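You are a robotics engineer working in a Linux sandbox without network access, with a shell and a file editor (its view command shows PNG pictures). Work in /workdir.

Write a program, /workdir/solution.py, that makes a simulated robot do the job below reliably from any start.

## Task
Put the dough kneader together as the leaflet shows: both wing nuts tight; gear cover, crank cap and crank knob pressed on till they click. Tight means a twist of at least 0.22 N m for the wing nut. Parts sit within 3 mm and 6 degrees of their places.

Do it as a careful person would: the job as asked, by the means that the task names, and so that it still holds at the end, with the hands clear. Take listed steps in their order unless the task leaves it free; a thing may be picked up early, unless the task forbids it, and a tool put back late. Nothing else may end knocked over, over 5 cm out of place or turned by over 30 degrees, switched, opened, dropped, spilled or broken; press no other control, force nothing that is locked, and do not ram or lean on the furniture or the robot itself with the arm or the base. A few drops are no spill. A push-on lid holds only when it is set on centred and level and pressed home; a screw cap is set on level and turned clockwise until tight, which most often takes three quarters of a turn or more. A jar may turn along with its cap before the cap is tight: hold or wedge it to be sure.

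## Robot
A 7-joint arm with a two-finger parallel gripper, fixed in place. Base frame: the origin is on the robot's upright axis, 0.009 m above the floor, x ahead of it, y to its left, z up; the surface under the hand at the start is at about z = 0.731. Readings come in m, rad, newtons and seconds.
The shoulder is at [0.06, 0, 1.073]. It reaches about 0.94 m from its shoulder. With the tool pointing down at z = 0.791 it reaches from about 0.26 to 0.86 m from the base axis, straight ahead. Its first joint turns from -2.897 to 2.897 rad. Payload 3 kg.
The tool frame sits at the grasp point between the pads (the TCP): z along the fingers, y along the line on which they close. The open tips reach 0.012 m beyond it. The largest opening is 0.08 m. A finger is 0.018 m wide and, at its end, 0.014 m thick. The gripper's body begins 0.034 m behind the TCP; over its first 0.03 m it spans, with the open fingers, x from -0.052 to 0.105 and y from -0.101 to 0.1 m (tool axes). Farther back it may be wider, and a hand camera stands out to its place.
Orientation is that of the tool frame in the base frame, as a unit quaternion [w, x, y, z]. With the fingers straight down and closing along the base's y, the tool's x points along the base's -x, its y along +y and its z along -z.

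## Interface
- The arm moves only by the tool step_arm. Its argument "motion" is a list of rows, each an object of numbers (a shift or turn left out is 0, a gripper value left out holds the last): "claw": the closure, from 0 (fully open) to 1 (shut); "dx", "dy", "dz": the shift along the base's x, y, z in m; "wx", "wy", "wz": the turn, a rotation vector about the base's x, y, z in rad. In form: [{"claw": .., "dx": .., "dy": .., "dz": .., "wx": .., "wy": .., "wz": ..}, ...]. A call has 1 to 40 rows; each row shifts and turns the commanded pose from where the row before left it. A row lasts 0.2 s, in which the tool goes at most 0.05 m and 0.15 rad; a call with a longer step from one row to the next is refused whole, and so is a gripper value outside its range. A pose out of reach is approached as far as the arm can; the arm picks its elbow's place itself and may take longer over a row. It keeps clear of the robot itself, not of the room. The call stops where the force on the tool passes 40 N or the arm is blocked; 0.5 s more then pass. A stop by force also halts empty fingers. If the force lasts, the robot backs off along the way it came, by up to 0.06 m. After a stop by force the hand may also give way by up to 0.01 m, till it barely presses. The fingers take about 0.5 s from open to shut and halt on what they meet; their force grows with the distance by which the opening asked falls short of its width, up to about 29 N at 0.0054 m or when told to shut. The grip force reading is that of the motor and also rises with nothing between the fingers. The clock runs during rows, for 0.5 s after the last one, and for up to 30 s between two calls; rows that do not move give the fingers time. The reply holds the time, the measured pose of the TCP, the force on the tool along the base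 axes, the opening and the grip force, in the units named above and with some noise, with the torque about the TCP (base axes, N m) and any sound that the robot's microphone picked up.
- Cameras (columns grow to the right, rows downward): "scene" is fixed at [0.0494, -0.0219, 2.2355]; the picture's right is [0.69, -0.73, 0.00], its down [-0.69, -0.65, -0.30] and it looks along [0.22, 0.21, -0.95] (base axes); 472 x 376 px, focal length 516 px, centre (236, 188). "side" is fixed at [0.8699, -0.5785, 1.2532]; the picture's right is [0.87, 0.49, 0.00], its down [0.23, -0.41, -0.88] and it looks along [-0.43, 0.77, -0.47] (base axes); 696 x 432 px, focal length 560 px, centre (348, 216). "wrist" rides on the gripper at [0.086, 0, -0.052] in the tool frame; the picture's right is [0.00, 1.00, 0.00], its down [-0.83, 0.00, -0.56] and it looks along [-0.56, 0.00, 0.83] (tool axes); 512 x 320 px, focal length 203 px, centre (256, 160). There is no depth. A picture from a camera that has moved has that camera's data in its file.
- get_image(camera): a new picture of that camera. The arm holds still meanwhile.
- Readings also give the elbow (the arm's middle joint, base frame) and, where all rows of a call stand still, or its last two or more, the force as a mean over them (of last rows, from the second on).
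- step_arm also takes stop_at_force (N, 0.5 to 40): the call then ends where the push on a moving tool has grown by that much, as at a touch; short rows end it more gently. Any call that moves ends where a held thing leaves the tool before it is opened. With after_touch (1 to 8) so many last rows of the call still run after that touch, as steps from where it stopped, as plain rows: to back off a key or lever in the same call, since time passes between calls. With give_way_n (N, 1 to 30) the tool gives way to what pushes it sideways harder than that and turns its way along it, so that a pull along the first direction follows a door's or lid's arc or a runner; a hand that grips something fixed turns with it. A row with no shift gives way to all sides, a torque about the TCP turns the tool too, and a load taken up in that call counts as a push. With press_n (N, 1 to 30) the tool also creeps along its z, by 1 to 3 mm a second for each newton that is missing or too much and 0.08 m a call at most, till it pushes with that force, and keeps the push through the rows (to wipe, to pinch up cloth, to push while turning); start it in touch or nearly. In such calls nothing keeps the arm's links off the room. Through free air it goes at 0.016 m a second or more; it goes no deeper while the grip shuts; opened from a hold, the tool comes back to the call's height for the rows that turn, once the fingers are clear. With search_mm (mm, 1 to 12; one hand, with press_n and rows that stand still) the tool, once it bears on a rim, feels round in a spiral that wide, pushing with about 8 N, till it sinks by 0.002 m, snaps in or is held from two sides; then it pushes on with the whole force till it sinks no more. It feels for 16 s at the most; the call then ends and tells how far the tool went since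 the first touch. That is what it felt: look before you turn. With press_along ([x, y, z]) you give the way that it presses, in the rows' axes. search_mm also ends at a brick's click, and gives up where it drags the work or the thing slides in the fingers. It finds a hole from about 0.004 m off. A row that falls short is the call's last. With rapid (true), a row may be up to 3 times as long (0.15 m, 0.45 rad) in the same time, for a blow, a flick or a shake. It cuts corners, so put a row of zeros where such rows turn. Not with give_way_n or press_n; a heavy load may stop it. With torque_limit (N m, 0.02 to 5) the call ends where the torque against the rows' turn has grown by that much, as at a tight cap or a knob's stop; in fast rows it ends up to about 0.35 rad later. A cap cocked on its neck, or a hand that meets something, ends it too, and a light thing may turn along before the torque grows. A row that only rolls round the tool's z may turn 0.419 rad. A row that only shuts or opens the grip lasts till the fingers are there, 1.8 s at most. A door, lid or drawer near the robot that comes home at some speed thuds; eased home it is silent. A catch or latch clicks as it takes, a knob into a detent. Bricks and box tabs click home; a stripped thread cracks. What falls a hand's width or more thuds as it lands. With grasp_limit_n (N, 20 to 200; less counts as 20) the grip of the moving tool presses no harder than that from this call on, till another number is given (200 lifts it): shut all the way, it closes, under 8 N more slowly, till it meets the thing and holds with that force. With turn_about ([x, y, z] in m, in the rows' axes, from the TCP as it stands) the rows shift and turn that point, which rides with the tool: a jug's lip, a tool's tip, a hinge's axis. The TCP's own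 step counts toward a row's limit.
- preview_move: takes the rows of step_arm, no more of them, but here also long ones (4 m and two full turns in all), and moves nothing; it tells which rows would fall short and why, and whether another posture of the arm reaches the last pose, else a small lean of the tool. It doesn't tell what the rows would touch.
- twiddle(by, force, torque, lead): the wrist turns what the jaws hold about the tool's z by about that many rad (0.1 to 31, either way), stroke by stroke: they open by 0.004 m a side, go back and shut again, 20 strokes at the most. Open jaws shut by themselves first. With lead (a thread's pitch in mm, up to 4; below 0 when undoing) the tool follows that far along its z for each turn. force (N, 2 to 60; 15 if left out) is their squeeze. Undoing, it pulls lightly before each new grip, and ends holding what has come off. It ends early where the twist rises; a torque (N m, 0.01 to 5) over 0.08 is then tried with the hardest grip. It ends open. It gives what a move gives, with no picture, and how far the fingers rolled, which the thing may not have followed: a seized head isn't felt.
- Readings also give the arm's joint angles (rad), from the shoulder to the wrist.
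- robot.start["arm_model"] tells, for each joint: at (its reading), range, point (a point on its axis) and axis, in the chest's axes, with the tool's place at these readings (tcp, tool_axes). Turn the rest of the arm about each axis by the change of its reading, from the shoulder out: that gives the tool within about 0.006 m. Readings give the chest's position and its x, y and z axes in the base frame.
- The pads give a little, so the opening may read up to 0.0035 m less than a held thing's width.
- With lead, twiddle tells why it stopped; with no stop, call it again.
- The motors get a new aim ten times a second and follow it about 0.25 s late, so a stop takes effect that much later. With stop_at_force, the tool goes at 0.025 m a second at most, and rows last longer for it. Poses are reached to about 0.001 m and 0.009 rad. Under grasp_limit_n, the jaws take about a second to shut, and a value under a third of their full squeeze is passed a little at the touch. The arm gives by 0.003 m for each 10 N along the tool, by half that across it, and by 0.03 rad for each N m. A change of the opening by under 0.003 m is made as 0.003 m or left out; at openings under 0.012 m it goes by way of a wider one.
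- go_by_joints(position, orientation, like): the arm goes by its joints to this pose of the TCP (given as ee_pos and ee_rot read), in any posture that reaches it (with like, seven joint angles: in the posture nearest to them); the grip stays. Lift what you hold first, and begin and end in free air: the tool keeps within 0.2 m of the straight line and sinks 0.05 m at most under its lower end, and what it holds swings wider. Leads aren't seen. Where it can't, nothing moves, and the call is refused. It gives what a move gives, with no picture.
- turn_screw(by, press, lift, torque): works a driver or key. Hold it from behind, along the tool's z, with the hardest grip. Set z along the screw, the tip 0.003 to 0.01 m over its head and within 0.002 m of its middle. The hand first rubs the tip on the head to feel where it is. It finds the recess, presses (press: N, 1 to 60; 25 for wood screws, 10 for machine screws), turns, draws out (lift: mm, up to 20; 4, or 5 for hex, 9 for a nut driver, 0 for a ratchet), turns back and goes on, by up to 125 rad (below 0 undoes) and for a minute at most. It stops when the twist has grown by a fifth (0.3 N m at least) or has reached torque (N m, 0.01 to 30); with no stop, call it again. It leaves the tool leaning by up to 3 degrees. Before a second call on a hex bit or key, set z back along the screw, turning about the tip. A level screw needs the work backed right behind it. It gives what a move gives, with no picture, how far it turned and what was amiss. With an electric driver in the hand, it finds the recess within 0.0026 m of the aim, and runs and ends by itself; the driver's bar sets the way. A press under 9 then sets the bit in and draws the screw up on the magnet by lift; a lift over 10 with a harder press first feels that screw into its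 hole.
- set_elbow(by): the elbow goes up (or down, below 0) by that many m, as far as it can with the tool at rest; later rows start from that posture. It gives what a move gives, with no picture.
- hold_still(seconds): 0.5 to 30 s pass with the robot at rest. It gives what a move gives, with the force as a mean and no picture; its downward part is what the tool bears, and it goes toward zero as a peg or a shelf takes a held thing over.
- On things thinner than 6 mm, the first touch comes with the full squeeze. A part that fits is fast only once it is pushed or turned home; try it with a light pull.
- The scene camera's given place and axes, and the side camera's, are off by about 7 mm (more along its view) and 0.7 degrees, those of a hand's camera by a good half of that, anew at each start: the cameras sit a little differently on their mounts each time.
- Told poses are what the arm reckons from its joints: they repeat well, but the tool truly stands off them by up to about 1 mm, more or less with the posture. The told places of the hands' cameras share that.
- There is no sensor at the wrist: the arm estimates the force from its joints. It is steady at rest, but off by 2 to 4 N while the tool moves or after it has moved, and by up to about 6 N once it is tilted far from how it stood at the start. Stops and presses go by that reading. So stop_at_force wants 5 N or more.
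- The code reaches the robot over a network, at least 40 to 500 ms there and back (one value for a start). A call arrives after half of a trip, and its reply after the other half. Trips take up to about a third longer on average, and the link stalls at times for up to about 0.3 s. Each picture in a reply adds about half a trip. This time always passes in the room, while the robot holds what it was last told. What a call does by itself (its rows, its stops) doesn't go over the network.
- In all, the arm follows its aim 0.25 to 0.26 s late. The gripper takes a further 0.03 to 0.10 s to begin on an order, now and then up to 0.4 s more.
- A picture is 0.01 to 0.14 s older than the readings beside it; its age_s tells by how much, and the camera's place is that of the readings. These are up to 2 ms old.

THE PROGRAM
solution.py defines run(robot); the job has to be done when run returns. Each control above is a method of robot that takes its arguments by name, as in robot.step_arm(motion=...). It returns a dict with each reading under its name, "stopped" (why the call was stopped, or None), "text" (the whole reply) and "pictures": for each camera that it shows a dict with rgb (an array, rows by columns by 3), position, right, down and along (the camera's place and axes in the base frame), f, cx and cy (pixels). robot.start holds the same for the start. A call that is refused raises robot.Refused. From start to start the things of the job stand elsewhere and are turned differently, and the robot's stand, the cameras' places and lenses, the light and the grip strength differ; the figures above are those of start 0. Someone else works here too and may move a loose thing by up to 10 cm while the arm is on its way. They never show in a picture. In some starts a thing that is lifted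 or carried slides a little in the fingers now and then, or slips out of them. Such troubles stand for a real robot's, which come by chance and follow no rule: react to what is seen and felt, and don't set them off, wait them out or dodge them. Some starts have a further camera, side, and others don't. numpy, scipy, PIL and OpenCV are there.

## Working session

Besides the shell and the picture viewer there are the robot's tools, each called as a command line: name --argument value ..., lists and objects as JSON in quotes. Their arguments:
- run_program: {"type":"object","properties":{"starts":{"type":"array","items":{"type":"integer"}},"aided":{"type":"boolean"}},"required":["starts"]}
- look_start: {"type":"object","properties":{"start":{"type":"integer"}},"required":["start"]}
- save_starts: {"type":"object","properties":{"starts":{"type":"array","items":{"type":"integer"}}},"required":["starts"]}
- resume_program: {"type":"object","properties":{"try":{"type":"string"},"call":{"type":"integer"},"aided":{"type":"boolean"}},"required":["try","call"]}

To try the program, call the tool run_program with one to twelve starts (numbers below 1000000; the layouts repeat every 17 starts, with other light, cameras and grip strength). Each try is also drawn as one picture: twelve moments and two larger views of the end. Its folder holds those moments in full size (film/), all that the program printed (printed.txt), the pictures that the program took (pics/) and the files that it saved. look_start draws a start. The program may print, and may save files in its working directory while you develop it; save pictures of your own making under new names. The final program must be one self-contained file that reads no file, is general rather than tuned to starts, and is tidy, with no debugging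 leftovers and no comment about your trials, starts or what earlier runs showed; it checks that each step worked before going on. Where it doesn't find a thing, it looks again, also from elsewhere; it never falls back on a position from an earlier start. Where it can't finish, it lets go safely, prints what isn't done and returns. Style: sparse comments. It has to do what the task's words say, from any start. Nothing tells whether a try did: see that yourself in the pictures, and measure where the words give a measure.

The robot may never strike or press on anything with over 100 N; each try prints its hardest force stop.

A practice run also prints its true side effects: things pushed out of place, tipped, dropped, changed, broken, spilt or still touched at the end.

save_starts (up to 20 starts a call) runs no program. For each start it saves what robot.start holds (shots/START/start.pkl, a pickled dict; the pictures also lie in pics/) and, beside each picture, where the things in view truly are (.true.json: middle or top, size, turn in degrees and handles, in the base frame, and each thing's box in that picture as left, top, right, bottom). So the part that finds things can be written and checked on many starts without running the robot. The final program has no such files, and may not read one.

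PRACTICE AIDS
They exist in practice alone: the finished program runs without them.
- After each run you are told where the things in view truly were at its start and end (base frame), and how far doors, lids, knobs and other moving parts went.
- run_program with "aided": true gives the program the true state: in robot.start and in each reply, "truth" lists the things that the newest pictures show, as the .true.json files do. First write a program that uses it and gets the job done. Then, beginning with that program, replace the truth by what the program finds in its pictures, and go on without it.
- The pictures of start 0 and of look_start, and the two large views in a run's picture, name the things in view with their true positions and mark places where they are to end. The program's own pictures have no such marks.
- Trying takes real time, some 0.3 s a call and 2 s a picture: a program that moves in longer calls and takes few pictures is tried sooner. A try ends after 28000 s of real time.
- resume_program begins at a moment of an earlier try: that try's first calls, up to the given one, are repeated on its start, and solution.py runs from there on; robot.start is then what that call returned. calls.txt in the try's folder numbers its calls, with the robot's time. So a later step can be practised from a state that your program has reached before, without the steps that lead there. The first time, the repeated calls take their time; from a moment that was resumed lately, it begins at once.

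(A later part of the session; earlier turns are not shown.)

```bash
cd /workdir && cat src/d_vision.py src/e_find.py
```

```text
# ---------------------------------------------------------------- pictures and fitting

SLOPE_UNIT = np.float32(1 / 32)


def box_corners(low, high):
    return np.array([(x, y, z) for x in (low[0], high[0]) for y in (low[1], high[1]) for z in (low[2], high[2])])


def finger_boxes(opening):
    """Boxes (hand frame) round the pads and fingers."""
    half = opening / 2 / MM
    one = [((-9.5, half - 0.5, -12), (9.5, half + 14.5, 9)), ((-10.5, half + 2, 9), (10.5, half + 21, 20)),
           ((-11, half, 20), (11, half + 27, 45))]
    other = [((a[0], -b[1], a[2]), (b[0], -a[1], b[2])) for a, b in one]
    return np.array(one + other) * MM


def sample(image, uv):
    flat = uv.reshape(-1, 1, 2) if uv.ndim == 2 else uv
    values = cv2.remap(image, flat.astype(np.float32), None, cv2.INTER_LINEAR)
    return values[:, 0] if uv.ndim == 2 else values


class View:
    """A picture with its camera; correction is shared by all pictures of one camera."""

    def __init__(self, picture, correction, opening=None):
        axes = np.c_[picture["right"], picture["down"], picture["along"]]
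        self.told = pose(picture["position"], Rotation.from_matrix(axes).as_rotvec())
        self.hand = self.told @ inv(MOUNT)
        self.correction, self.f = correction, picture["f"]
        self.centre = vec(picture["cx"], picture["cy"]) - 0.5
        self.rgb = np.ascontiguousarray(picture["rgb"], np.uint8)
        self.free = np.zeros(self.rgb.shape[:2], np.uint8)
        self.free[3:-3, 3:-3] = 255
        self.covers, self.tints, self._shadows = [], {}, {}
        r, g, b = cv2.split(self.rgb.astype(np.float32))
        image = cv2.GaussianBlur(cv2.merge([(r + g + b) / 3, (r - g) * 0.7, ((r + g) / 2 - b) * 0.6]), (0, 0), 0.6)
        self.slopes = [cv2.Scharr(image, cv2.CV_32F, 1 - k, k).astype(np.int16) for k in (0, 1)]
        if opening is not None:
            self.free[-14:] = 0
            for low, high in finger_boxes(opening):
                uv = self.project(apply(self.hand, box_corners(low - 0.7 * MM, high + 0.7 * MM)))
                cv2.fillConvexPoly(self.free, cv2.convexHull(np.round(uv).astype(np.int32)), 0)

    @property
    def camera(self):
        return self.told @ self.correction

    def unexplained(self):
        """The free pixels that show no known thing."""
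        mask = self.free.copy()
        for shape, T in self.covers:
            if T.tobytes() not in self._shadows:
                self._shadows[T.tobytes()] = np.flatnonzero(cv2.dilate(silhouette(self, [(shape, T)]), np.ones((3, 3))))
            mask.flat[self._shadows[T.tobytes()]] = 0
        return mask

    def project(self, points):
        local = apply(inv(self.camera), points)
        return local[..., :2] / np.maximum(local[..., 2:], 0.005) * self.f + self.centre

    def on_level(self, uv, z):
        camera = self.camera
        rays = np.c_[(uv - self.centre) / self.f, np.ones(len(uv))] @ camera[:3, :3].T
        return camera[:3, 3] + rays * ((z - camera[2, 3]) / np.minimum(rays[:, 2:], -1e-3))


class Outline:
    """The edges of a shape that one view shows."""
    WEAK = 2.5

    def __init__(self, shape, T, view, most=2000):
        self.view = view
        eye = view.camera[:3, 3]
        points, tangents = shape.edges(apply(inv(T), eye), most)
        world = apply(T, points)
        keep = sample(view.free, view.project(world)) == 255 if len(points) else np.zeros(0, bool)
        for other, place in view.covers:
            if keep.any():
                keep[keep] = ~other.hides(apply(inv(place), world[keep]), apply(inv(place), eye))
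        self.points, self.tangents = points[keep], tangents[keep]

    def draw(self, T):
        uv = self.view.project(apply(T, self.points))
        way = self.view.project(apply(T, self.points + self.tangents * 1e-4)) - uv
        length = norm(way)
        return uv, unit(way)[:, ::-1] * (1, -1), length / max(length.max(), 1e-9)

    def strength(self, uv, normals):
        """Gradient across the edge, and from 0 to 1 how much it looks like one."""
        gx, gy = (sample(slope, uv) * SLOPE_UNIT for slope in self.view.slopes)
        nx, ny = normals[..., :1].astype(np.float32), normals[..., 1:].astype(np.float32)
        across, along = ((gx * nx + gy * ny) ** 2).sum(-1), ((gy * nx - gx * ny) ** 2).sum(-1)
        return np.sqrt(across), across / (across + 4 * along + self.WEAK ** 2)

    def support(self, T, aside):
        uv, normals, weight = self.draw(T)
        return (self.strength(uv + aside, normals)[1] * weight).sum(), weight.sum()

    def search(self, T, reach):
        self.uv, self.normals, self.weight = self.draw(T)
        steps = np.arange(-np.ceil(reach) - 1, np.ceil(reach) + 1.5)
        slope, quality = self.strength(self.uv[:, None] + steps[:, None] * self.normals[:, None], self.normals[:, None])
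        before, here, after = slope[:, :-2], slope[:, 1:-1], slope[:, 2:]
        peak = (here > before) & (here >= after)
        self.offsets = steps[1:-1] + peak * 0.5 * (after - before) / np.maximum(2 * here - before - after, 1e-6)
        self.quality = quality[:, 1:-1] * peak

    def pull(self, T, sigma):
        """Jacobians for the shape's and the camera's twist, residuals and weights."""
        relative = inv(self.view.camera) @ T
        local = apply(relative, self.points)
        flat = local[:, :2] / local[:, 2:]
        moved = ((flat * self.view.f + self.view.centre - self.uv) * self.normals).sum(1)
        gaps = self.offsets - moved[:, None]
        votes = self.quality * np.exp(-0.5 * (gaps / sigma) ** 2)
        total = votes.sum(1) + 1e-9
        grade = np.c_[self.normals, -(self.normals * flat).sum(1)] * self.view.f / local[:, 2:]
        own = grade @ relative[:3, :3]
        return (np.c_[own, np.cross(self.points, own)], -np.c_[grade, np.cross(local, grade)],
                (votes * gaps).sum(1) / total, self.weight * total / (total + 0.25))


def outlines(shape, T, views):
    return [line for line in (Outline(shape, T, view) for view in views) if len(line.points) > 5]


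def match(lines, T, aside=0):
    """From 0 to 1: how much of the expected edges the pictures show."""
    found, expected = np.sum([(0, 1e-6)] + [line.support(T, aside) for line in lines], 0)
    return found / expected


def fit(shape, T, views, slack, sigmas=(2.5, 1.5, 1.0, 0.7), about=None):
    """Moves T till the edges agree. slack is the doubt (mm, degrees) along the axes of the frame about."""
    pivot = np.eye(4) if about is None else inv(T) @ about
    carry = np.kron(np.eye(2), pivot[:3, :3])
    carry[:3, 3:] = np.cross(pivot[:3, 3], pivot[:3, :3].T).T
    prior = 1 / (vec(*slack) * np.repeat((MM, np.pi / 180), 3) + 1e-7) ** 2
    first, lines = T @ pivot, []
    for stage, sigma in enumerate(sigmas):
        if stage % 2 == 0:
            lines = outlines(shape, T, views)
        for line in lines:
            line.search(T, 2.5 * sigma)
        for _ in range(4):
            drift = inv(first) @ T @ pivot
            H, g = np.diag(prior), -prior * np.r_[drift[:3, 3], turn_of(drift)]
            for line in lines:
                J, _, gap, weight = line.pull(T, sigma)
                J, weight = J @ carry, weight * 0.2 / sigma ** 2
                H, g = H + (J.T * weight) @ J / 1.5, g + J.T @ (weight * gap)
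            step = np.linalg.solve(H, g)
            T = T @ pivot @ pose(step[:3], step[3:]) @ inv(pivot)
    return T, match(lines, T)


def calibrate(correction, shape, T, views):
    """Fits the camera's seat, in place, together with the pose of a level thing."""
    for sigma in (8, 5, 3, 2, 1, 0.7, 0.7):
        prior = sigma ** 2 * np.r_[1, 1, 1, 1e9, 1e9, 1, np.full(3, 2e5), np.full(3, 1e5)]
        lines = outlines(shape, T, views)
        for line in lines:
            line.search(T, 2.5 * sigma)
        for _ in range(5):
            H, g = np.diag(prior), -prior * np.r_[np.zeros(6), correction[:3, 3], turn_of(correction)]
            for line in lines:
                own, seat, gap, weight = line.pull(T, sigma)
                J = np.c_[own, seat]
                H, g = H + (J.T * weight) @ J, g + J.T @ (weight * gap)
            steps = 1.5 * np.linalg.solve(H, g).reshape(2, 2, 3)
            T, correction[:] = T @ pose(*steps[0]), correction @ pose(*steps[1])
    return standing(T[:3, 3], yaw_of(T))


# ---------------------------------------------------------------- searching pictures

def ramp(values, low, high):
    return np.clip((values - low) / (high - low), 0, 1)


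def tint_map(view, tint):
    """From 0 to 1 for each pixel: how well its colour agrees with the tint."""
    if tint not in view.tints:
        r, g, b = cv2.split(np.log(cv2.GaussianBlur(view.rgb, (0, 0), 0.6) + np.float32(8)))
        warm, yellow, light = r - g, g - b, np.maximum(np.maximum(r, g), b) - np.median(g[::4, ::4])
        if tint == "red":
            agrees = ramp(warm - yellow, 0.15, 0.35) * ramp(warm, 0.2, 0.45)
        elif tint == "brass":
            agrees = ramp(yellow - warm, 0.15, 0.35) * ramp(yellow, 0.3, 0.5)
        elif tint == "blue":
            agrees = ramp(-yellow, 0.05, 0.25) * ramp(-warm, 0.15, 0.35)
        elif tint == "black":
            agrees = ramp(-light, -0.3, 0.5) * ramp(-np.hypot(warm - 0.06, yellow - 0.06) - 0.2 * light, -0.24, -0.1)
        elif tint == "edgy":
            agrees = ramp(cv2.GaussianBlur(np.sqrt(sum(((slope * SLOPE_UNIT) ** 2).sum(-1) for slope in view.slopes)).clip(0, 20), (0, 0), 2.2), 2, 8)
        else:
            agrees = ramp(-np.hypot(warm - 0.06, 0.7 * (yellow - 0.08)), -0.22, -0.1)
            agrees = agrees * ramp(light, -0.3, 0.2) if tint == "white" else 0.3 + 0.7 * agrees
        view.tints[tint] = (agrees * 255).astype(np.uint8)
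    return view.tints[tint] / np.float32(255)


def silhouette(view, placed):
    mask = np.zeros_like(view.free)
    for shape, T in placed:
        faces = apply(T, shape.faces)
        ahead = (apply(inv(view.camera), faces)[..., 2] > 0.02).all(1)
        for face in np.round(view.project(faces[ahead]) * 8).astype(np.int32):
            cv2.fillConvexPoly(mask, face, 255, cv2.LINE_8, 3)
    return mask


def worth(view, points):
    """How well the view shows these places: near and steep is best."""
    way = view.camera[:3, 3] - points
    return (sample(view.free, view.project(points)) == 255) * np.maximum(way[..., 2], 0) / norm(way) ** 3


def best_views(views, kind, place, count):
    around = place + at_height(polygon(kind.span, 6), 0)
    merits = [worth(view, np.r_[around, [place]]).sum() for view in views]
    return [views[k] for k in np.argsort(merits)[::-1][:count] if merits[k] > 0]


def likely_places(kind, views, grid, rest=np.eye(4)):
    """The places of a level grid above which the kind's tint shows in all views, best first."""
    cell, heights = norm(grid[0, 1] - grid[0, 0]), apply(rest, kind.spots)[:, 2] + kind.floors.mean()
    total, weights = np.zeros((2, len(heights)) + grid.shape[:2])
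    for view in views:
        agrees, unexplained = tint_map(view, kind.tint), view.unexplained()
        if kind.tint in ("white", "steel", "black") and kind.blob < 25 * MM:
            agrees = agrees * tint_map(view, "edgy")
        for k, height in enumerate(heights):
            uv = view.project(grid + UP * height)
            known = sample(unexplained, uv) < 128
            weight = worth(view, grid + UP * height) * np.where(known, 0.2, 1)
            share = cv2.GaussianBlur(sample(agrees, uv) * ~known, (0, 0), 0.5 * kind.blob / cell)
            total[k] += weight * np.sqrt(share)
            weights[k] += weight
    shares = (total / (weights + 3)) ** 2
    blobs = [share - cv2.GaussianBlur(share, (0, 0), 1.5 * kind.span / cell) for share in shares]
    merit = np.prod(np.maximum(blobs, 0), 0) ** (1 / len(heights))
    peaks = (merit == maximum_filter(merit, int(2 * kind.blob / cell) + 3)) & (merit > 0.02)
    peaks &= norm(grid[..., :2] - SHOULDER[:2]) < 0.97
    return grid[peaks][np.argsort(-merit[peaks])]


def edge_maps(view, low, high, slop):
    """For eight directions: whether an edge lies within slop pixels, in a window of the picture."""
    gx, gy = (slope[low[1]:high[1], low[0]:high[0]] * SLOPE_UNIT for slope in view.slopes)
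    xx, xy, yy = ((a * b).sum(-1) for a, b in ((gx, gx), (gx, gy), (gy, gy)))
    maps = []
    for angle in np.arange(8) * np.pi / 8:
        c, s = np.float32(heading(angle)[:2])
        across = xx * c * c + 2 * xy * c * s + yy * s * s
        quality = across / (4 * (xx + yy) - 3 * across + 16)
        maps.append(cv2.GaussianBlur(cv2.dilate(quality, np.ones((2 * int(slop) + 1,) * 2)), (0, 0), 0.4 + slop / 2))
    maps = np.array(maps)
    return maps - 0.5 * maps.mean(0)


def scan(kind, poses, shifts, views, slop):
    """Tries every pose at every shift and gives each pose at its best shift, best first."""
    totals, counts = np.zeros((len(poses), len(shifts))), np.full(len(poses), 8.0)
    middle = apply(poses[0], kind.middle)
    room = box_corners(middle + shifts.min(0) - kind.size, middle + shifts.max(0) + kind.size)
    for view in views:
        corners = np.clip(view.project(room), 0, view.free.shape[::-1]).astype(int)
        low, high = corners.min(0), corners.max(0)
        if (high - low).min() < 6:
            continue
        maps = edge_maps(view, low, high, slop * view.f / norm(view.camera[:3, 3] - middle))
        for k, T in enumerate(poses):
            line = Outline(kind.shape, T, view, most=140)
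            if len(line.points) > 5:
                _, normals, weight = line.draw(T)
                ways = np.round(np.arctan2(normals[:, 1], normals[:, 0]) * 8 / np.pi).astype(int) % 8
                uv = view.project(apply(T, line.points) + shifts[:, None])
                uv = np.clip(uv - low + 0.5, 0, high - low - 1).astype(int)
                totals[k] += maps[ways, uv[..., 1], uv[..., 0]] @ weight
                counts[k] += weight.sum()
    return [pose(shifts[totals[k].argmax()]) @ poses[k] for k in np.argsort(-totals.max(1) / counts)]


def tint_share(kind, T, views):
    masks = [(silhouette(view, [(kind.shape, T)]) & view.free) > 0 for view in views]
    return sum(tint_map(view, kind.tint)[mask].sum() for view, mask in zip(views, masks)) / (np.sum(masks) + 1)


def merit_of(kind, T, views):
    """Near 1 where the pictures show this kind at T."""
    lines = outlines(kind.shape, T, views)
    chance = np.median([match(lines, T, aside) for aside in polygon(24, 6)])
    edges = (match(lines, T) - 0.6 * chance) / kind.typical
    return edges * ramp(tint_share(kind, T, views), -0.2, 0.35) * (1 if T[2, 2] > 0.9 else 0.92)


def refine(kind, T, views, blur):
    about = pose(apply(T, kind.middle))
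    rough, tries = np.geomspace(blur, 1.5, 2 + int(blur / 2)), []
    for tilt, bonus in ((0, 0.02), (15, 0)):
        moved, _ = fit(kind.shape, T, views, (15, 15, 9, tilt, tilt, 15), rough, about)
        moved, edges = fit(kind.shape, moved, views, (4, 4, 3, tilt / 3, tilt / 3, 9), (1.5, 1, 0.7, 0.7), about)
        tries.append((moved, edges + bonus))
    T, _ = max(tries, key=second)
    return T, merit_of(kind, T, views)


def identify(kind, place, views, rest):
    """The best pose of the kind, resting in that way near a place on the table, and its merit."""
    rest = pose(-apply(rest, kind.middle) * (1, 1, 0)) @ rest
    views = best_views(views, kind, place + apply(rest, kind.middle), 4)
    span = norm(apply(rest, kind.shape.cloud)[:, :2]).max()
    step = max(span / 14, 1.3 * MM)
    period = kind.period if abs(rest[2, 2]) > 0.999 else TURN
    turns = max(1, int(np.ceil(period * span / step / 2.5)))
    poses = [standing(place, k * period / turns) @ rest for k in range(turns)]
    across = np.arange(-10, 11) * step
    shifts = np.array([(x, y, z) for x in across for y in across for z in kind.floors])
    best = scan(kind, poses, shifts, views, step / 2)[:2]
    return max((refine(kind, T, views, 2 + step / 2 / MM) for T in best), key=second)


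def levelled(kind, T, views):
    """The pose in close views; a tilt that is too small to be seen counts as none."""
    T, _ = fit(kind.shape, T, views, (2, 2, 2, 3, 3, 3 if kind.period else 0), (1.5, 1, 0.7, 0.7))
    if norm(tilt_of(T)) * kind.size > 0.7 * MM:
        return T
    level = standing(apply(T, kind.middle), yaw_of(T)) @ pose(-kind.middle)
    return fit(kind.shape, level, views, (1, 1, 1, 0, 0, 3 if kind.period else 0), (1, 0.7))[0]


def keyed(kind, T, views):
    """Turns a toothed wheel by whole teeth till its hexagon agrees."""
    shape = HEXES[kind.name]
    tries = [fit(shape, T @ spin(angle), views, (0.2, 0.2, 0.2, 0, 0, 15)) for angle in np.arange(4) * TURN / 24]
    seen = yaw_of(inv(T) @ max(tries, key=second)[0])
    log('   keyed', np.degrees(wrap(seen - np.arange(0, 3.1, kind.period), TURN / 6)), np.array([m for _, m in tries]))
    return T @ spin(min(np.arange(0, 3.1, kind.period), key=lambda angle: abs(wrap(seen - angle, TURN / 6))))


def clutter(views, grid):
    """From 0 to 1 for each place of a level grid: how far from bare it looks."""
    total, weights = np.ones((2,) + grid.shape[:2])
    for view in views:
        weight = worth(view, grid)
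        total += weight * sample(tint_map(view, "edgy"), view.project(grid))
        weights += weight
    return total / weights
```

```bash
cd /workdir && cat src/f_arm.py src/g_bench.py
```

```text
# ---------------------------------------------------------------- the arm

ROLLS = (-1.65, 3.3)
BODY = MM * np.array([((-36, -102, 34), (36, 102, 110)), ((-106, -46, 34), (53, 46, 110)),
                      ((-62, -62, 110), (62, 62, 300))])


class Trouble(Exception):
    """A step did not go as planned."""


class Lost(Trouble):
    """Trying again will not help."""


def roll_of(T):
    """The hand's yaw against the arm's bearing, on the side that the last joint can take."""
    return 0.785 + wrap(yaw_of(T) - bearing(T[:3, 3]) - 0.785)


def wrist_of(T):
    """About where the forearm ends."""
    flange = apply(T, UP * 0.207)
    ahead = unit(flange - SHOULDER)
    return flange - 0.088 * unit(ahead - T[:3, 2] * (ahead @ T[:3, 2]))


def overreach(T):
    """How much too far, or below 0 too near, the hand is."""
    distance = norm(wrist_of(T) - SHOULDER)
    return distance - np.clip(distance, 0.22, 0.712)


def in_reach(T):
    return ROLLS[0] < roll_of(T) < ROLLS[1] and not overreach(T)


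def reachable(T):
    """T, moved along the arm's bearing as far as need be."""
    for _ in range(8):
        if overreach(T):
            T = pose(-1.1 * overreach(T) * heading(bearing(T[:3, 3]))) @ T
    return T


def hand_boxes(opening):
    return np.r_[finger_boxes(opening), BODY]


def lowest(T, boxes):
    return T[2, 3] + (boxes * T[2, :3]).min(1).sum(1).min()


def room(points, T, boxes):
    """The gap between the points and the boxes of a hand at T."""
    local = apply(inv(T), points[norm(points[:, :2] - T[:2, 3]) < 0.3])
    local = local[((local > boxes[:, 0].min(0) - 0.04) & (local < boxes[:, 1].max(0) + 0.04)).all(1)]
    gaps = np.maximum(boxes[:, None, 0] - local, local - boxes[:, None, 1])
    return (norm(np.maximum(gaps, 0)) + np.minimum(gaps.max(2), 0)).min(initial=0.04)


def forearm_room(points, T):
    """About the gap between the points and a forearm that is stretched towards T."""
    way = wrist_of(T) - SHOULDER
    along = np.clip((points - SHOULDER) @ way / (way @ way), 0.5, 1)
    return norm(points - SHOULDER - np.outer(along, way)).min() - 0.075


def at_level(T, z):
    return shift(z=z - T[2, 3]) @ T


def straight(start, end, stride, turn=0.12):
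    way, axis = end[:3, 3] - start[:3, 3], turn_of(inv(start) @ end)
    count = int(np.ceil(max(norm(way) / stride, norm(axis) / turn, 1)))
    return [pose(way * part) @ start @ pose(turn=axis * part) for part in np.arange(1, count + 1) / count]


def swing(start, end, stride, turn):
    """A path round the robot's upright axis."""
    a, b = (np.r_[radius(T[:3, 3]), bearing(T[:3, 3]), T[2, 3], bearing(T[:3, 3]) + roll_of(T), tilt_of(T)]
            for T in (start, end))
    way = b - a
    count = int(np.ceil(max(norm(way[:3] * (1, max(a[0], b[0]), 1)) / stride, norm(way[3:]) / turn, 1)))
    return [standing(SHOULDER * (1, 1, 0) + c[0] * heading(c[1]) + UP * c[2], c[3], c[4:])
            for c in a + np.outer(np.arange(1, count + 1) / count, way)]


class Arm:
    """hand is where the hand is, aim where it was told to be."""

    def __init__(self, robot):
        self.robot, self.seat, self.loaded = robot, np.eye(4), False
        self.read(robot.start)
        self.aim = self.hand

    def read(self, reply):
        self.reply, self.text, self.stopped = reply, reply.get("text", ""), reply.get("stopped")
        self.hand = pose(reply["ee_pos"], Rotation.from_quat(np.roll(reply["ee_rot"], -1)).as_rotvec()) @ FLIP
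        self.force, self.torque, self.width = vec(*reply["ft_force"]), vec(*reply["ft_torque"]), reply["grip_width"]

    def rows(self, path):
        """The rows for a path, in round numbers, and the pose at which they end."""
        rows, T = [], self.aim
        for goal in path:
            way, turn = np.round(goal[:3, 3] - T[:3, 3], 4), np.round(turn_of(goal @ inv(T)), 3)
            T = pose(T[:3, 3] + way, turn) @ pose(turn=turn_of(T))
            rows.append(dict(zip(("dx", "dy", "dz", "wx", "wy", "wz"), map(float, np.r_[way, turn]))))
        return rows, T

    def follow(self, path, opening=None, **options):
        """Runs along the poses; False if the arm stopped on the way."""
        for first in range(0, len(path), 40):
            rows, self.aim = self.rows(path[first:first + 40])
            if opening is not None:
                rows[0]["claw"] = float(np.clip(1 - opening / 0.08, 0, 1))
            self.read(self.robot.step_arm(motion=rows, **options))
            if self.stopped and "line" not in self.stopped:
                self.aim = self.hand
            elif self.stopped or "press_n" in options:
                self.aim = at_level(self.aim, self.hand[2, 3] - max(self.force[2], 0) * 0.3 * MM)
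            if not alike(self.aim, self.hand, 6 * MM, 0.04):
                self.aim = self.hand
            if self.loaded and self.width < 1 * MM:
                self.loaded = False
                raise Trouble("the part slipped out of the fingers")
            if self.stopped:
                return False
        return True

    def trust(self, share):
        """In free air, takes part of the hand's miss as an error of the aim."""
        miss = inv(self.aim) @ self.hand
        self.aim = self.aim @ pose(share * miss[:3, 3], share * turn_of(miss))

    def line(self, T, stride=0.012, **options):
        return self.follow(straight(self.aim, T, stride) + [T], **options)

    def rise(self, height, stride=0.012, **options):
        return self.line(shift(z=height) @ self.aim, stride, **options)

    def settle(self, T, points=np.zeros((1, 3)), tolerance=0.3 * MM):
        """Brings the hand to T so that these points of it are closely in place."""
        for _ in range(5):
            if not self.follow(straight(self.aim, shift(z=2 * MM) @ T, 4 * MM) + [T] * 3, stop_at_force=12):
                return False
            self.trust(0.6)
            if norm((apply(self.hand, points) - apply(T, points))[:, :2]).max() < tolerance:
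                break
        return True

    def jaws(self, opening, **options):
        self.follow([self.aim], opening, **options)

    def press(self, force, rows=6):
        self.follow([self.aim] * rows, press_n=force, press_along=[0, 0, -1])

    def raise_elbow(self):
        aside = (vec(*self.reply["elbow"]) - SHOULDER) @ heading(bearing(wrist_of(self.hand)) + np.pi / 2)
        if abs(aside) > 0.04:
            self.read(self.robot.set_elbow(by=0.3))
            self.aim = self.hand

    def look(self):
        view = View(self.robot.get_image(camera="wrist")["pictures"]["wrist"], self.seat, self.width)
        self.hand = view.hand
        return view


# ---------------------------------------------------------------- finding the things

SURE, LIKELY = 0.88, 0.72
SURVEY = ((0, .1), (-.2, .12), (-.42, .1), (-.48, -.1), (-.3, -.16), (-.12, -.16), (.06, -.16), (.24, -.16),
          (.45, -.15), (.52, .04), (.32, 0), (.16, .02), (.22, .27), (.42, .25))


class Thing:
    def __init__(self, kind):
        self.kind, self.T, self.merit = kind, None, 0
        self.fitted, self.leads = False, []

    @property
    def middle(self):
        return apply(self.T, self.kind.middle)

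    @property
    def cloud(self):
        return apply(self.T, self.kind.shape.cloud)

    @property
    def top(self):
        return vec(*self.middle[:2], self.cloud[:, 2].max())


def level_grid(frame, xs, ys, cell):
    x, y = np.meshgrid(np.arange(*xs, cell), np.arange(*ys, cell))
    return apply(frame, np.dstack([x, y, 0 * x])).astype(np.float32)


def overview(place, height=0.3):
    r = radius(place)
    out = r - np.clip(r - 0.05, 0.25, 0.61)
    return viewing(place, bearing(place), np.arctan2(out, height) - 0.597, np.hypot(out, height))


def thinned(points):
    points = points[np.argsort(-points[:, 2])]
    cells = np.floor(points / (3 * MM, 3 * MM, 30 * MM)) @ (1e6, 1e2, 1)
    return points[np.unique(cells, return_index=True)[1]]


class Bench:
    """Knows where the things are and moves the hand between them."""

    def __init__(self, robot):
        self.arm = Arm(robot)
        self.things = [Thing(kind) for kind in KINDS.values()
                       for _ in range(2 if kind.name in ("sleeve", "nut", "washer") else 1)]
        self.base, self.held, self.hold = self.things[0], None, np.eye(4)
        self.felt = np.zeros((0, 3))
        self.table = self.stations = self.grid = self.clutter = None

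    def lying(self, *but):
        return [thing for thing in self.things if thing.T is not None and thing is not self.held and thing not in but]

    def obstacles(self, *but):
        return thinned(np.vstack([self.felt] + [thing.cloud for thing in self.lying(*but)]))

    def seeing(self, views, *things):
        """The views, told what may hide these things in them."""
        for view in views:
            view.covers = [(other.kind.shape, other.T) for other in self.lying(*things)]
            if self.held and self.held not in things:
                view.covers.append((self.held.kind.shape, view.hand @ self.hold))
        return views

    def bulk(self, opening=None):
        """Boxes round the hand and what it holds."""
        boxes = np.r_[hand_boxes(self.arm.width), finger_boxes(opening or self.arm.width)]
        if self.held:
            load = apply(self.hold, self.held.kind.shape.cloud)
            boxes = np.r_[boxes, [(load.min(0), load.max(0))]]
        return boxes

    def travel(self, T, opening=None):
        """Goes up as far as need be, across and down to T."""
        arm, points, boxes = self.arm, self.obstacles(), self.bulk(opening)
        far = norm((T - arm.aim)[:2, 3]) > 0.12
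        floor = points[:, 2].max() + 0.02 if far else self.table + 0.02
        for top in max(arm.aim[2, 3], T[2, 3]) + np.arange(0, 0.4, 0.01):
            ends = reachable(at_level(arm.aim, top)), reachable(at_level(T, top))
            if min(lowest(end, boxes) for end in ends) > floor and all(
                    room(points, hand, boxes) > 0.015 for hand in swing(*ends, 0.025, 0.2)):
                break
        stride, turn = (0.035, 0.13) if self.held else (0.06, 0.3)
        near = reachable(at_level(T, min(top, T[2, 3] + 0.04)))
        path = straight(arm.aim, ends[0], 0.03) + [ends[0]] + swing(*ends, stride, turn) + [ends[1]]
        path += straight(ends[1], near, 0.025) + straight(near, T, 0.01) + [T] * 2
        done = arm.follow(list(map(reachable, path)), opening, rapid=not self.held)
        if not done:
            log('   travel stopped', extra(arm), show(inv(T) @ arm.hand), arm.reply['joint angles'])
        if not done and not alike(arm.hand, T, 0.01, 0.05):
            raise Trouble("the arm was stopped on its way")
        arm.trust(0.3)

    def look_from(self, T):
        """A picture from well above the things."""
        self.arm.follow(swing(self.arm.aim, T, 0.08, 0.33) + [T] * 3, 0.08, rapid=True)
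        self.arm.raise_elbow()
        return self.arm.look()

    def circle(self, place):
        """Close pictures from three sides of a place."""
        arm, points, views = self.arm, self.obstacles(), []
        opening = None if self.held else 0.08
        rolls = (-1.2, 0, 1.2) if radius(place) > 0.81 else (-1.3, 0.8, 2.9)
        for roll in rolls[::1 if roll_of(arm.aim) < rolls[1] else -1]:
            for rise in np.arange(0.04, 0.3, 0.01):
                hand = reachable(standing(place + UP * rise, bearing(place) + roll))
                if room(points, hand, self.bulk(opening)) > 0.02 and hand[2, 3] > self.table + 0.07:
                    break
            self.travel(hand, opening)
            views.append(arm.look())
        arm.raise_elbow()
        return views

    def search(self, thing, views, not_at=()):
        """The poses in which the views may show the thing, with their merits, best first."""
        kind, leads = thing.kind, []
        self.seeing(views, thing)
        shunned = np.reshape(not_at, (-1, 3))
        if kind.blob < 25 * MM:
            shunned = np.r_[shunned, self.grid[cv2.GaussianBlur(self.clutter, (0, 0), 15) > 0.6][::7]]
        for rests, tries in ((kind.rests[:1], 30), (kind.rests[1:], 4)):
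            places = likely_places(kind, views, self.grid, rests[0]) if rests else []
            for place in [place for place in places if (norm((shunned - place)[:, :2]) > 0.02).all()][:tries]:
                if leads and leads[0][1] > SURE:
                    break
                T, merit = max((identify(kind, place, views, rest) for rest in rests), key=second)
                if merit > 0.5 and -6 * MM < apply(T, kind.shape.cloud)[:, 2].min() - self.table < 30 * MM:
                    leads = sorted(leads + [(T, merit)], key=second, reverse=True)
        return leads[:3]

    def look_over(self, places):
        """Pictures from above of these places on the table."""
        height = max(0.3, self.obstacles()[:, 2].max() - self.table + 0.15)
        self.arm.line(reachable(at_level(self.arm.aim, max(self.arm.aim[2, 3], self.table + height - 0.1))), 0.03)
        return [self.look_from(overview(place, height)) for place in places]

    def survey(self):
        """Finds the base, the seat of the camera and then all the parts."""
        arm, base = self.arm, self.base
        views = [View(picture, np.eye(4), 0.08 if name == "wrist" else None)
                 for name, picture in arm.robot.start["pictures"].items()]
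        grid = level_grid(shift(z=0.74), (-0.3, 0.95), (-0.9, 0.9), 0.01)
        for place in likely_places(base.kind, views, grid)[:3]:
            views = [self.look_from(viewing(place, bearing(place) + roll, lean, 0.36))
                     for roll, lean in ((-1.5, -0.1), (0, -0.2), (1.5, -0.1), (3, -0.3))]
            place = [*likely_places(base.kind, views, grid), place][0]
            base.T, base.merit = identify(base.kind, place, views, np.eye(4))
            log('base', show(base.T), base.merit)
            if base.merit > 0.5:
                break
        else:
            raise Trouble("the base is nowhere to be seen")
        facing = bearing(place) - np.pi / 2
        base.T = standing(base.T[:3, 3], facing + wrap(yaw_of(base.T) - facing, np.pi))
        self.table = base.T[2, 3]
        self.stations = apply(base.T, at_height(SURVEY, 0))
        self.take_stock(views + self.look_over(self.stations))
        for thing in self.things:
            if thing.merit < SURE:
                self.locate(thing)

    def take_stock(self, views):
        base = self.base
        base.T = calibrate(self.arm.seat, base.kind.shape, base.T, views)
        self.table = base.T[2, 3]
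        self.grid = level_grid(base.T, (-0.62, 0.66), (-0.26, 0.4), 3 * MM)
        self.clutter = clutter(views, self.grid)
        for thing in self.things[1:]:
            (thing.T, thing.merit), *thing.leads = self.search(thing, views) or [(None, 0)]
            log(thing.kind.name, thing.T is not None and show(inv(base.T) @ thing.T), '%.2f' % thing.merit)

    def examine(self, thing, views):
        """The thing's pose and merit in close views of the place where it should be."""
        kind = thing.kind
        self.seeing(views, thing)
        best = refine(kind, thing.T, views, 6)
        log('  closeup', kind.name, show(inv(thing.T) @ best[0]), '%.2f' % best[1])
        if best[1] < SURE or best[0][2, 2] < 0.99:
            place = vec(*thing.middle[:2], max(self.table, thing.cloud[:, 2].min() - 8 * MM))
            best = max([best] + [identify(kind, place, views, rest) for rest in kind.rests], key=second)
            log('  rescan', kind.name, show(inv(self.base.T) @ best[0]), '%.2f' % best[1])
        T = levelled(kind, best[0], views)
        return keyed(kind, T, views) if kind.name in HEXES else T, best[1]

    def confirm(self, thing):
        """Whether close pictures show the thing about where it is thought to be."""
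        for _ in range(2):
            T, thing.merit = self.examine(thing, self.circle(thing.top))
            if thing.merit < LIKELY:
                break
            moved = norm(apply(T, thing.kind.middle) - thing.middle)
            self.move(thing, T)
            if moved < 0.015:
                return True
        return False

    def locate(self, thing):
        """Looks closely at a thing, and further and further round if it has gone."""
        rounds = [self.stations + 0.02 * k * heading(2 * k) for k in (1, 2, 3)]
        leads, thing.leads, not_at = thing.leads, [], []
        if thing.T is not None:
            leads = [(thing.T, thing.merit)] + (leads if thing.merit < SURE else [])
            rounds.insert(0, at_height(thing.middle[:2] + polygon(0.09, 4, bearing(thing.middle)), self.table))
        while leads or rounds:
            if leads:
                self.move(thing, leads.pop(0)[0])
                if self.confirm(thing):
                    return
                not_at += [thing.middle] * (len(rounds) < 3)
            else:
                leads = self.search(thing, self.look_over(rounds.pop(0)), not_at)
                log('  searched', thing.kind.name, [(show(inv(self.base.T) @ T), '%.2f' % m) for T, m in leads])
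        raise Lost(f"the {thing.kind.name} is nowhere to be seen")

    def move(self, thing, T):
        """Notes a new pose; what is fitted moves with the base."""
        if thing is self.base:
            T = standing(T[:3, 3], yaw_of(thing.T) + wrap(yaw_of(T) - yaw_of(thing.T), np.pi))
            self.table = T[2, 3]
            for part in self.things:
                if part.fitted:
                    part.T = T @ inv(thing.T) @ part.T
        thing.T = T
```

```bash
cd /workdir && cat src/h_handle.py
```

```text
# ---------------------------------------------------------------- taking and leaving things

class Grip:
    """A place to pinch (mm). The pads meet the part at z, with the grasp point further back."""

    def __init__(self, z, back, width, count=24, phase=0.0, x=0, y=0, slope=0.0, cost=0):
        self.back, self.width, self.cost = back * MM, width * MM, cost
        self.frames = [shift(x * MM) @ spin(phase + k * TURN / count) @ pose((0, y * MM, z * MM), (slope, 0, 0))
                       for k in range(count)]


GRIPS = dict(
    bowl=[Grip(81, 4, 4, y=-80, slope=0.17), Grip(81, 4, 4, y=80, slope=-0.17)],
    shaft=[Grip(114, 4, 10, 6, np.pi / 6)], blade=[Grip(43, 6, 22)], sleeve=[Grip(94, 4, 20)],
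    bridge=[Grip(4, 4, 58, 2)], washer=[Grip(0.8, 6.2, 16)], bush=[Grip(12.5, 8.5, 26)],
    nut=[Grip(6, 8, 16, 2), Grip(14, 6, 36, 2, np.pi / 2, cost=1)],
    gear=[Grip(14, 7.5, 22), Grip(5, 8, 48, cost=8)], pinion=[Grip(28, 5, 15), Grip(9, 6, 24, cost=8)],
    cover=[Grip(22, 6, 58, 2, x=10)], dripper=[Grip(34, 4, 35)], rod=[Grip(73, 6, 18)], knob=[Grip(23, 4, 26)],
    crank=[Grip(7, 7.5, 22, 2), Grip(5, 8.5, 14, 2, x=36, cost=2)], cap=[Grip(5.5, 8.5, 18)])
LEANS = np.radians((-45, -40, -35, -30, -22, -15, -8, 0, 8, 15, 22, 30, 35, 40, 45))
TIPPY = dict(shaft=8, sleeve=8, dripper=20, rod=20, washer=20, bridge=8)
BLOCKED = 30


class Grasp:
    """A hand at a thing, and where the thing will then be in the hand."""

    def __init__(self, hand, hold, width, cost):
        self.hand, self.hold, self.width, self.cost = hand, hold, width, cost
        self.opening = min(width + 0.014, 0.08)


def off_floor(hand, width, floor):
    """The hand, moved so that its tips clear the floor, and how far it had to go up."""
    tips = finger_boxes(width + 0.014)
    lack = max(floor - lowest(hand, tips), 0)
    if abs(hand[2, 0]) > 0.2:
        hand = hand @ shift(np.clip(lack / hand[2, 0], -5 * MM, 5 * MM))
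    lack = max(floor - lowest(hand, tips), 0)
    return shift(z=lack) @ hand, lack


def grasps_of(thing, floor):
    T = thing.T
    if not thing.kind.period:
        T = T @ spin(np.arctan2(T[2, 1], T[2, 0]))
    for grip in GRIPS[thing.kind.name]:
        for at in (T @ frame for frame in grip.frames):
            if T[2, 2] > 0.9:
                hands = [(at @ pose(turn=(0, -lean, 0)), 6 * abs(lean) + bool(lean)) for lean in LEANS]
            else:
                yaw = np.arctan2(-at[0, 1], at[1, 1])
                hands = [(leaning(at[:3, 3], yaw, lean), 20 * at[2, 1] ** 2) for lean in LEANS if abs(at[2, 1]) < 0.5]
            for hand, cost in hands:
                hand, raised = off_floor(hand @ shift(z=grip.back), grip.width, floor)
                if raised < 4 * MM:
                    yield Grasp(hand, inv(hand) @ thing.T, grip.width, grip.cost + cost + 2 * raised / MM)


def leaving_pose(kind, hold):
    """The most upright pose in which a hand can leave its load on the level z = 0."""
    tries = [np.eye(4)] + [pose(turn=(0, lean, 0)) @ pose(turn=turn_of(hold)) for lean in np.arange(-0.8, 0.81, 0.05)]
    results = []
    for T in tries:
        T = shift(z=-apply(T, kind.shape.cloud)[:, 2].min()) @ pose(-apply(T, kind.middle) * (1, 1, 0)) @ T
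        hand = T @ inv(hold)
        drop = max(0, 1 * MM - lowest(hand, finger_boxes(0.03)), 12 * MM - lowest(hand, BODY))
        results.append((shift(z=drop) @ T, np.arccos(np.clip(T[2, 2], -1, 1)) + (drop / 0.025) ** 2))
    return min(results, key=second)


class Handler(Bench):
    def strain(self, points, T, opening):
        """How awkward it is to bring the hand to T; BLOCKED or more if it can't be done."""
        if not in_reach(T) or T[2, 2] < 0.5:
            return 10 * BLOCKED
        gap = min(room(points, T @ shift(z=z), hand_boxes(opening)) for z in (0, 0.03, 0.07))
        gap = min(gap, lowest(T, BODY) - self.table - 9 * MM, forearm_room(points, T))
        return (BLOCKED * (ramp(gap, 3 * MM, 0) + ramp(gap, 0, -0.02)) + 3 * ramp(gap, 0.02, 0) ** 2
                + 0.1 * (roll_of(T) - 0.5) ** 2 + 2 * abs(radius(T[:3, 3]) - 0.5))

    def choose_grasp(self, thing, goals, points):
        """The best grasp, and whether it can take the thing straight to one of the goals."""
        kind, floor = thing.kind, max(thing.cloud[:, 2].min(), self.table)
        propped = kind.name in ("washer", "bridge") and 12 * MM < floor - self.table < 24 * MM
        grasps = list(grasps_of(thing, floor + 1 * MM - propped * 8 * MM))
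        for grasp in grasps:
            grasp.cost += self.strain(points, grasp.hand, grasp.opening)
            if propped and kind.name == "washer":
                grasp.cost += 20 * abs(grasp.hand[:3, 1] @ self.base.T[:3, 1])
        best, others = (2 * BLOCKED, None, False), self.obstacles(thing)
        for grasp in sorted(grasps, key=lambda grasp: grasp.cost)[:60]:
            if grasp.cost < best[0]:
                cost = grasp.cost + 5 + TIPPY.get(kind.name, 0) + 15 * leaving_pose(kind, grasp.hold)[1]
                options = [best, (cost, grasp, False)]
                if goals and (kind.name != "nut" or grasp.hold[2, 2] > 0.999 and grasp.width < 0.02):
                    cost = min(self.strain(others, goal @ inv(grasp.hold), grasp.width + 0.008) for goal in goals)
                    options.append((grasp.cost + cost + 30 * (1 - grasp.hold[2, 2]) - 3, grasp, True))
                best = min(options, key=lambda option: option[0])
        log('  grasp', kind.name, '%.1f' % best[0], best[1] and '%s cost %.1f roll %.2f lean %.0f' % (show(best[1].hold), best[1].cost, roll_of(best[1].hand), np.degrees(norm(tilt_of(best[1].hand)))), best[2])
        return best[1:]

    def take(self, thing, grasp):
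        arm = self.arm
        depth = apply(grasp.hold, thing.kind.shape.cloud)[:, 2].max()
        above = reachable(grasp.hand @ shift(z=min(depth, 0.03) + 0.027))
        self.travel(above, grasp.opening)
        arm.settle(grasp.hand, tolerance=0.5 * MM)
        if not alike(arm.hand, grasp.hand, 3 * MM, 0.05):
            log('  blocked', show(inv(grasp.hand) @ arm.hand), extra(arm))
            tips = np.outer((1, -1), (0, grasp.opening / 2 + 7 * MM, 0)) - 12 * MM * UP
            self.felt = np.r_[self.felt, apply(arm.hand, tips)]
            arm.line(above)
            raise Trouble("something is in the way of the fingers")
        if arm.stopped:
            arm.line(shift(z=0.5 * MM) @ arm.hand)
        arm.jaws(0)
        log('  closed', arm.width, arm.force, show(inv(grasp.hand) @ arm.hand))
        if arm.width < max(grasp.width - 6 * MM, 1 * MM) or arm.width > grasp.width + 3 * MM:
            arm.jaws(grasp.opening)
            arm.line(above)
            raise Trouble("the fingers missed the part")
        self.held, self.felt, arm.loaded = thing, self.felt[:0], True
        self.hold = pose((inv(arm.hand) @ grasp.hand)[:3, 3] * (1, 0, 1)) @ grasp.hold
        arm.follow([reachable(shift(z=z * MM) @ arm.aim) for z in (2, 5, 9, 14, 20, 28, 38, 50, 50)])
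        self.track(10)

    def track(self, blur=3):
        """Sees how the load sits in the hand now."""
        kind, (view,) = self.held.kind, self.seeing([self.arm.look()], self.held)
        slack = (1, 1, 4, 1.5, 3, 6 if kind.period or kind.name == "bowl" else 0)
        tries = [fit(kind.shape, shift(z=z * MM) @ view.hand @ self.hold, [view], slack, sigmas, view.hand)
                 for z, sigmas in ((0, (1.5, 1, 0.7, 0.7)), (0, np.geomspace(blur, 0.7, 8)), (-3, (3, 2, 1, 0.7)),
                                   (-7, (3, 2, 1, 0.7)), (3, (3, 2, 1, 0.7)))]
        T, edges = max(tries[1:] + [(tries[0][0], tries[0][1] + 0.02)], key=second)
        log('   track', show(inv(view.hand) @ T @ inv(self.hold)), np.array([m for _, m in tries]), self.arm.width)
        if edges > 0.45 * kind.typical:
            self.hold = inv(view.hand) @ T
        return view

    def let_go(self):
        arm, thing = self.arm, self.held
        depth = apply(self.hold, thing.kind.shape.cloud)[:, 2].max()
        thing.T, self.held, arm.loaded = arm.hand @ self.hold, None, False
        arm.follow([arm.hand] * 3, min(arm.width + 0.01, 0.08))
        arm.line(reachable(arm.aim @ shift(z=min(depth, 0.03) + 0.03)), 0.008)

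    def free_spot(self, points):
        """A pose for the load on a bare part of the table, between the other things."""
        kind = self.held.kind
        rest = leaving_pose(kind, self.hold)[0]
        mess = maximum_filter(cv2.GaussianBlur(self.clutter, (0, 0), 1), int((0.7 * kind.span + 0.025) / 0.0015))
        spots, mess = self.grid[::4, ::4].reshape(-1, 3), mess[::4, ::4].ravel()
        sides = ConvexHull(self.stations[:, :2]).equations
        gaps = np.array([norm(points[::3, :2] - spot[:2]).min() for spot in spots]) - kind.span
        costs = (10 * mess + 20 * ramp(gaps, 0.08, 0.01) ** 2 + 2 * norm(spots - self.arm.hand[:3, 3])
                 + 100 * ramp(abs(norm(spots[:, :2] - SHOULDER[:2]) - 0.55), 0.17, 0.3)
                 + 100 * ((spots[:, :2] @ sides[:, :2].T + sides[:, 2]).max(1) > 0.02))
        options = [(T, costs[k] + self.strain(points, T @ inv(self.hold), self.arm.width + 0.01))
                   for k in np.argsort(costs)[:150:3]
                   for T in (standing(spots[k], yaw) @ rest for yaw in np.arange(12) * TURN / 12)]
        log('  spot', show(inv(self.base.T) @ min(options, key=second)[0]), min(options, key=second)[1])
        return min(options, key=second)[0]

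    def put_down(self, points):
        hand = self.free_spot(points) @ inv(self.hold)
        self.travel(reachable(shift(z=0.03) @ hand))
        self.arm.line(shift(z=-1 * MM) @ hand, 2 * MM, stop_at_force=7)
        self.let_go()

    def fetch(self, thing, goals):
        """Takes the thing so that it can go to one of the goals, setting it down on the way if need be."""
        for _ in range(7):
            self.locate(thing)
            grasp, direct = self.choose_grasp(thing, goals, self.obstacles(thing))
            if grasp is None:
                self.felt = self.felt[:0]
                break
            self.take(thing, grasp)
            if direct:
                return
            self.put_down(self.obstacles())
        raise Trouble(f"the {thing.kind.name} can't be taken as it lies")
```

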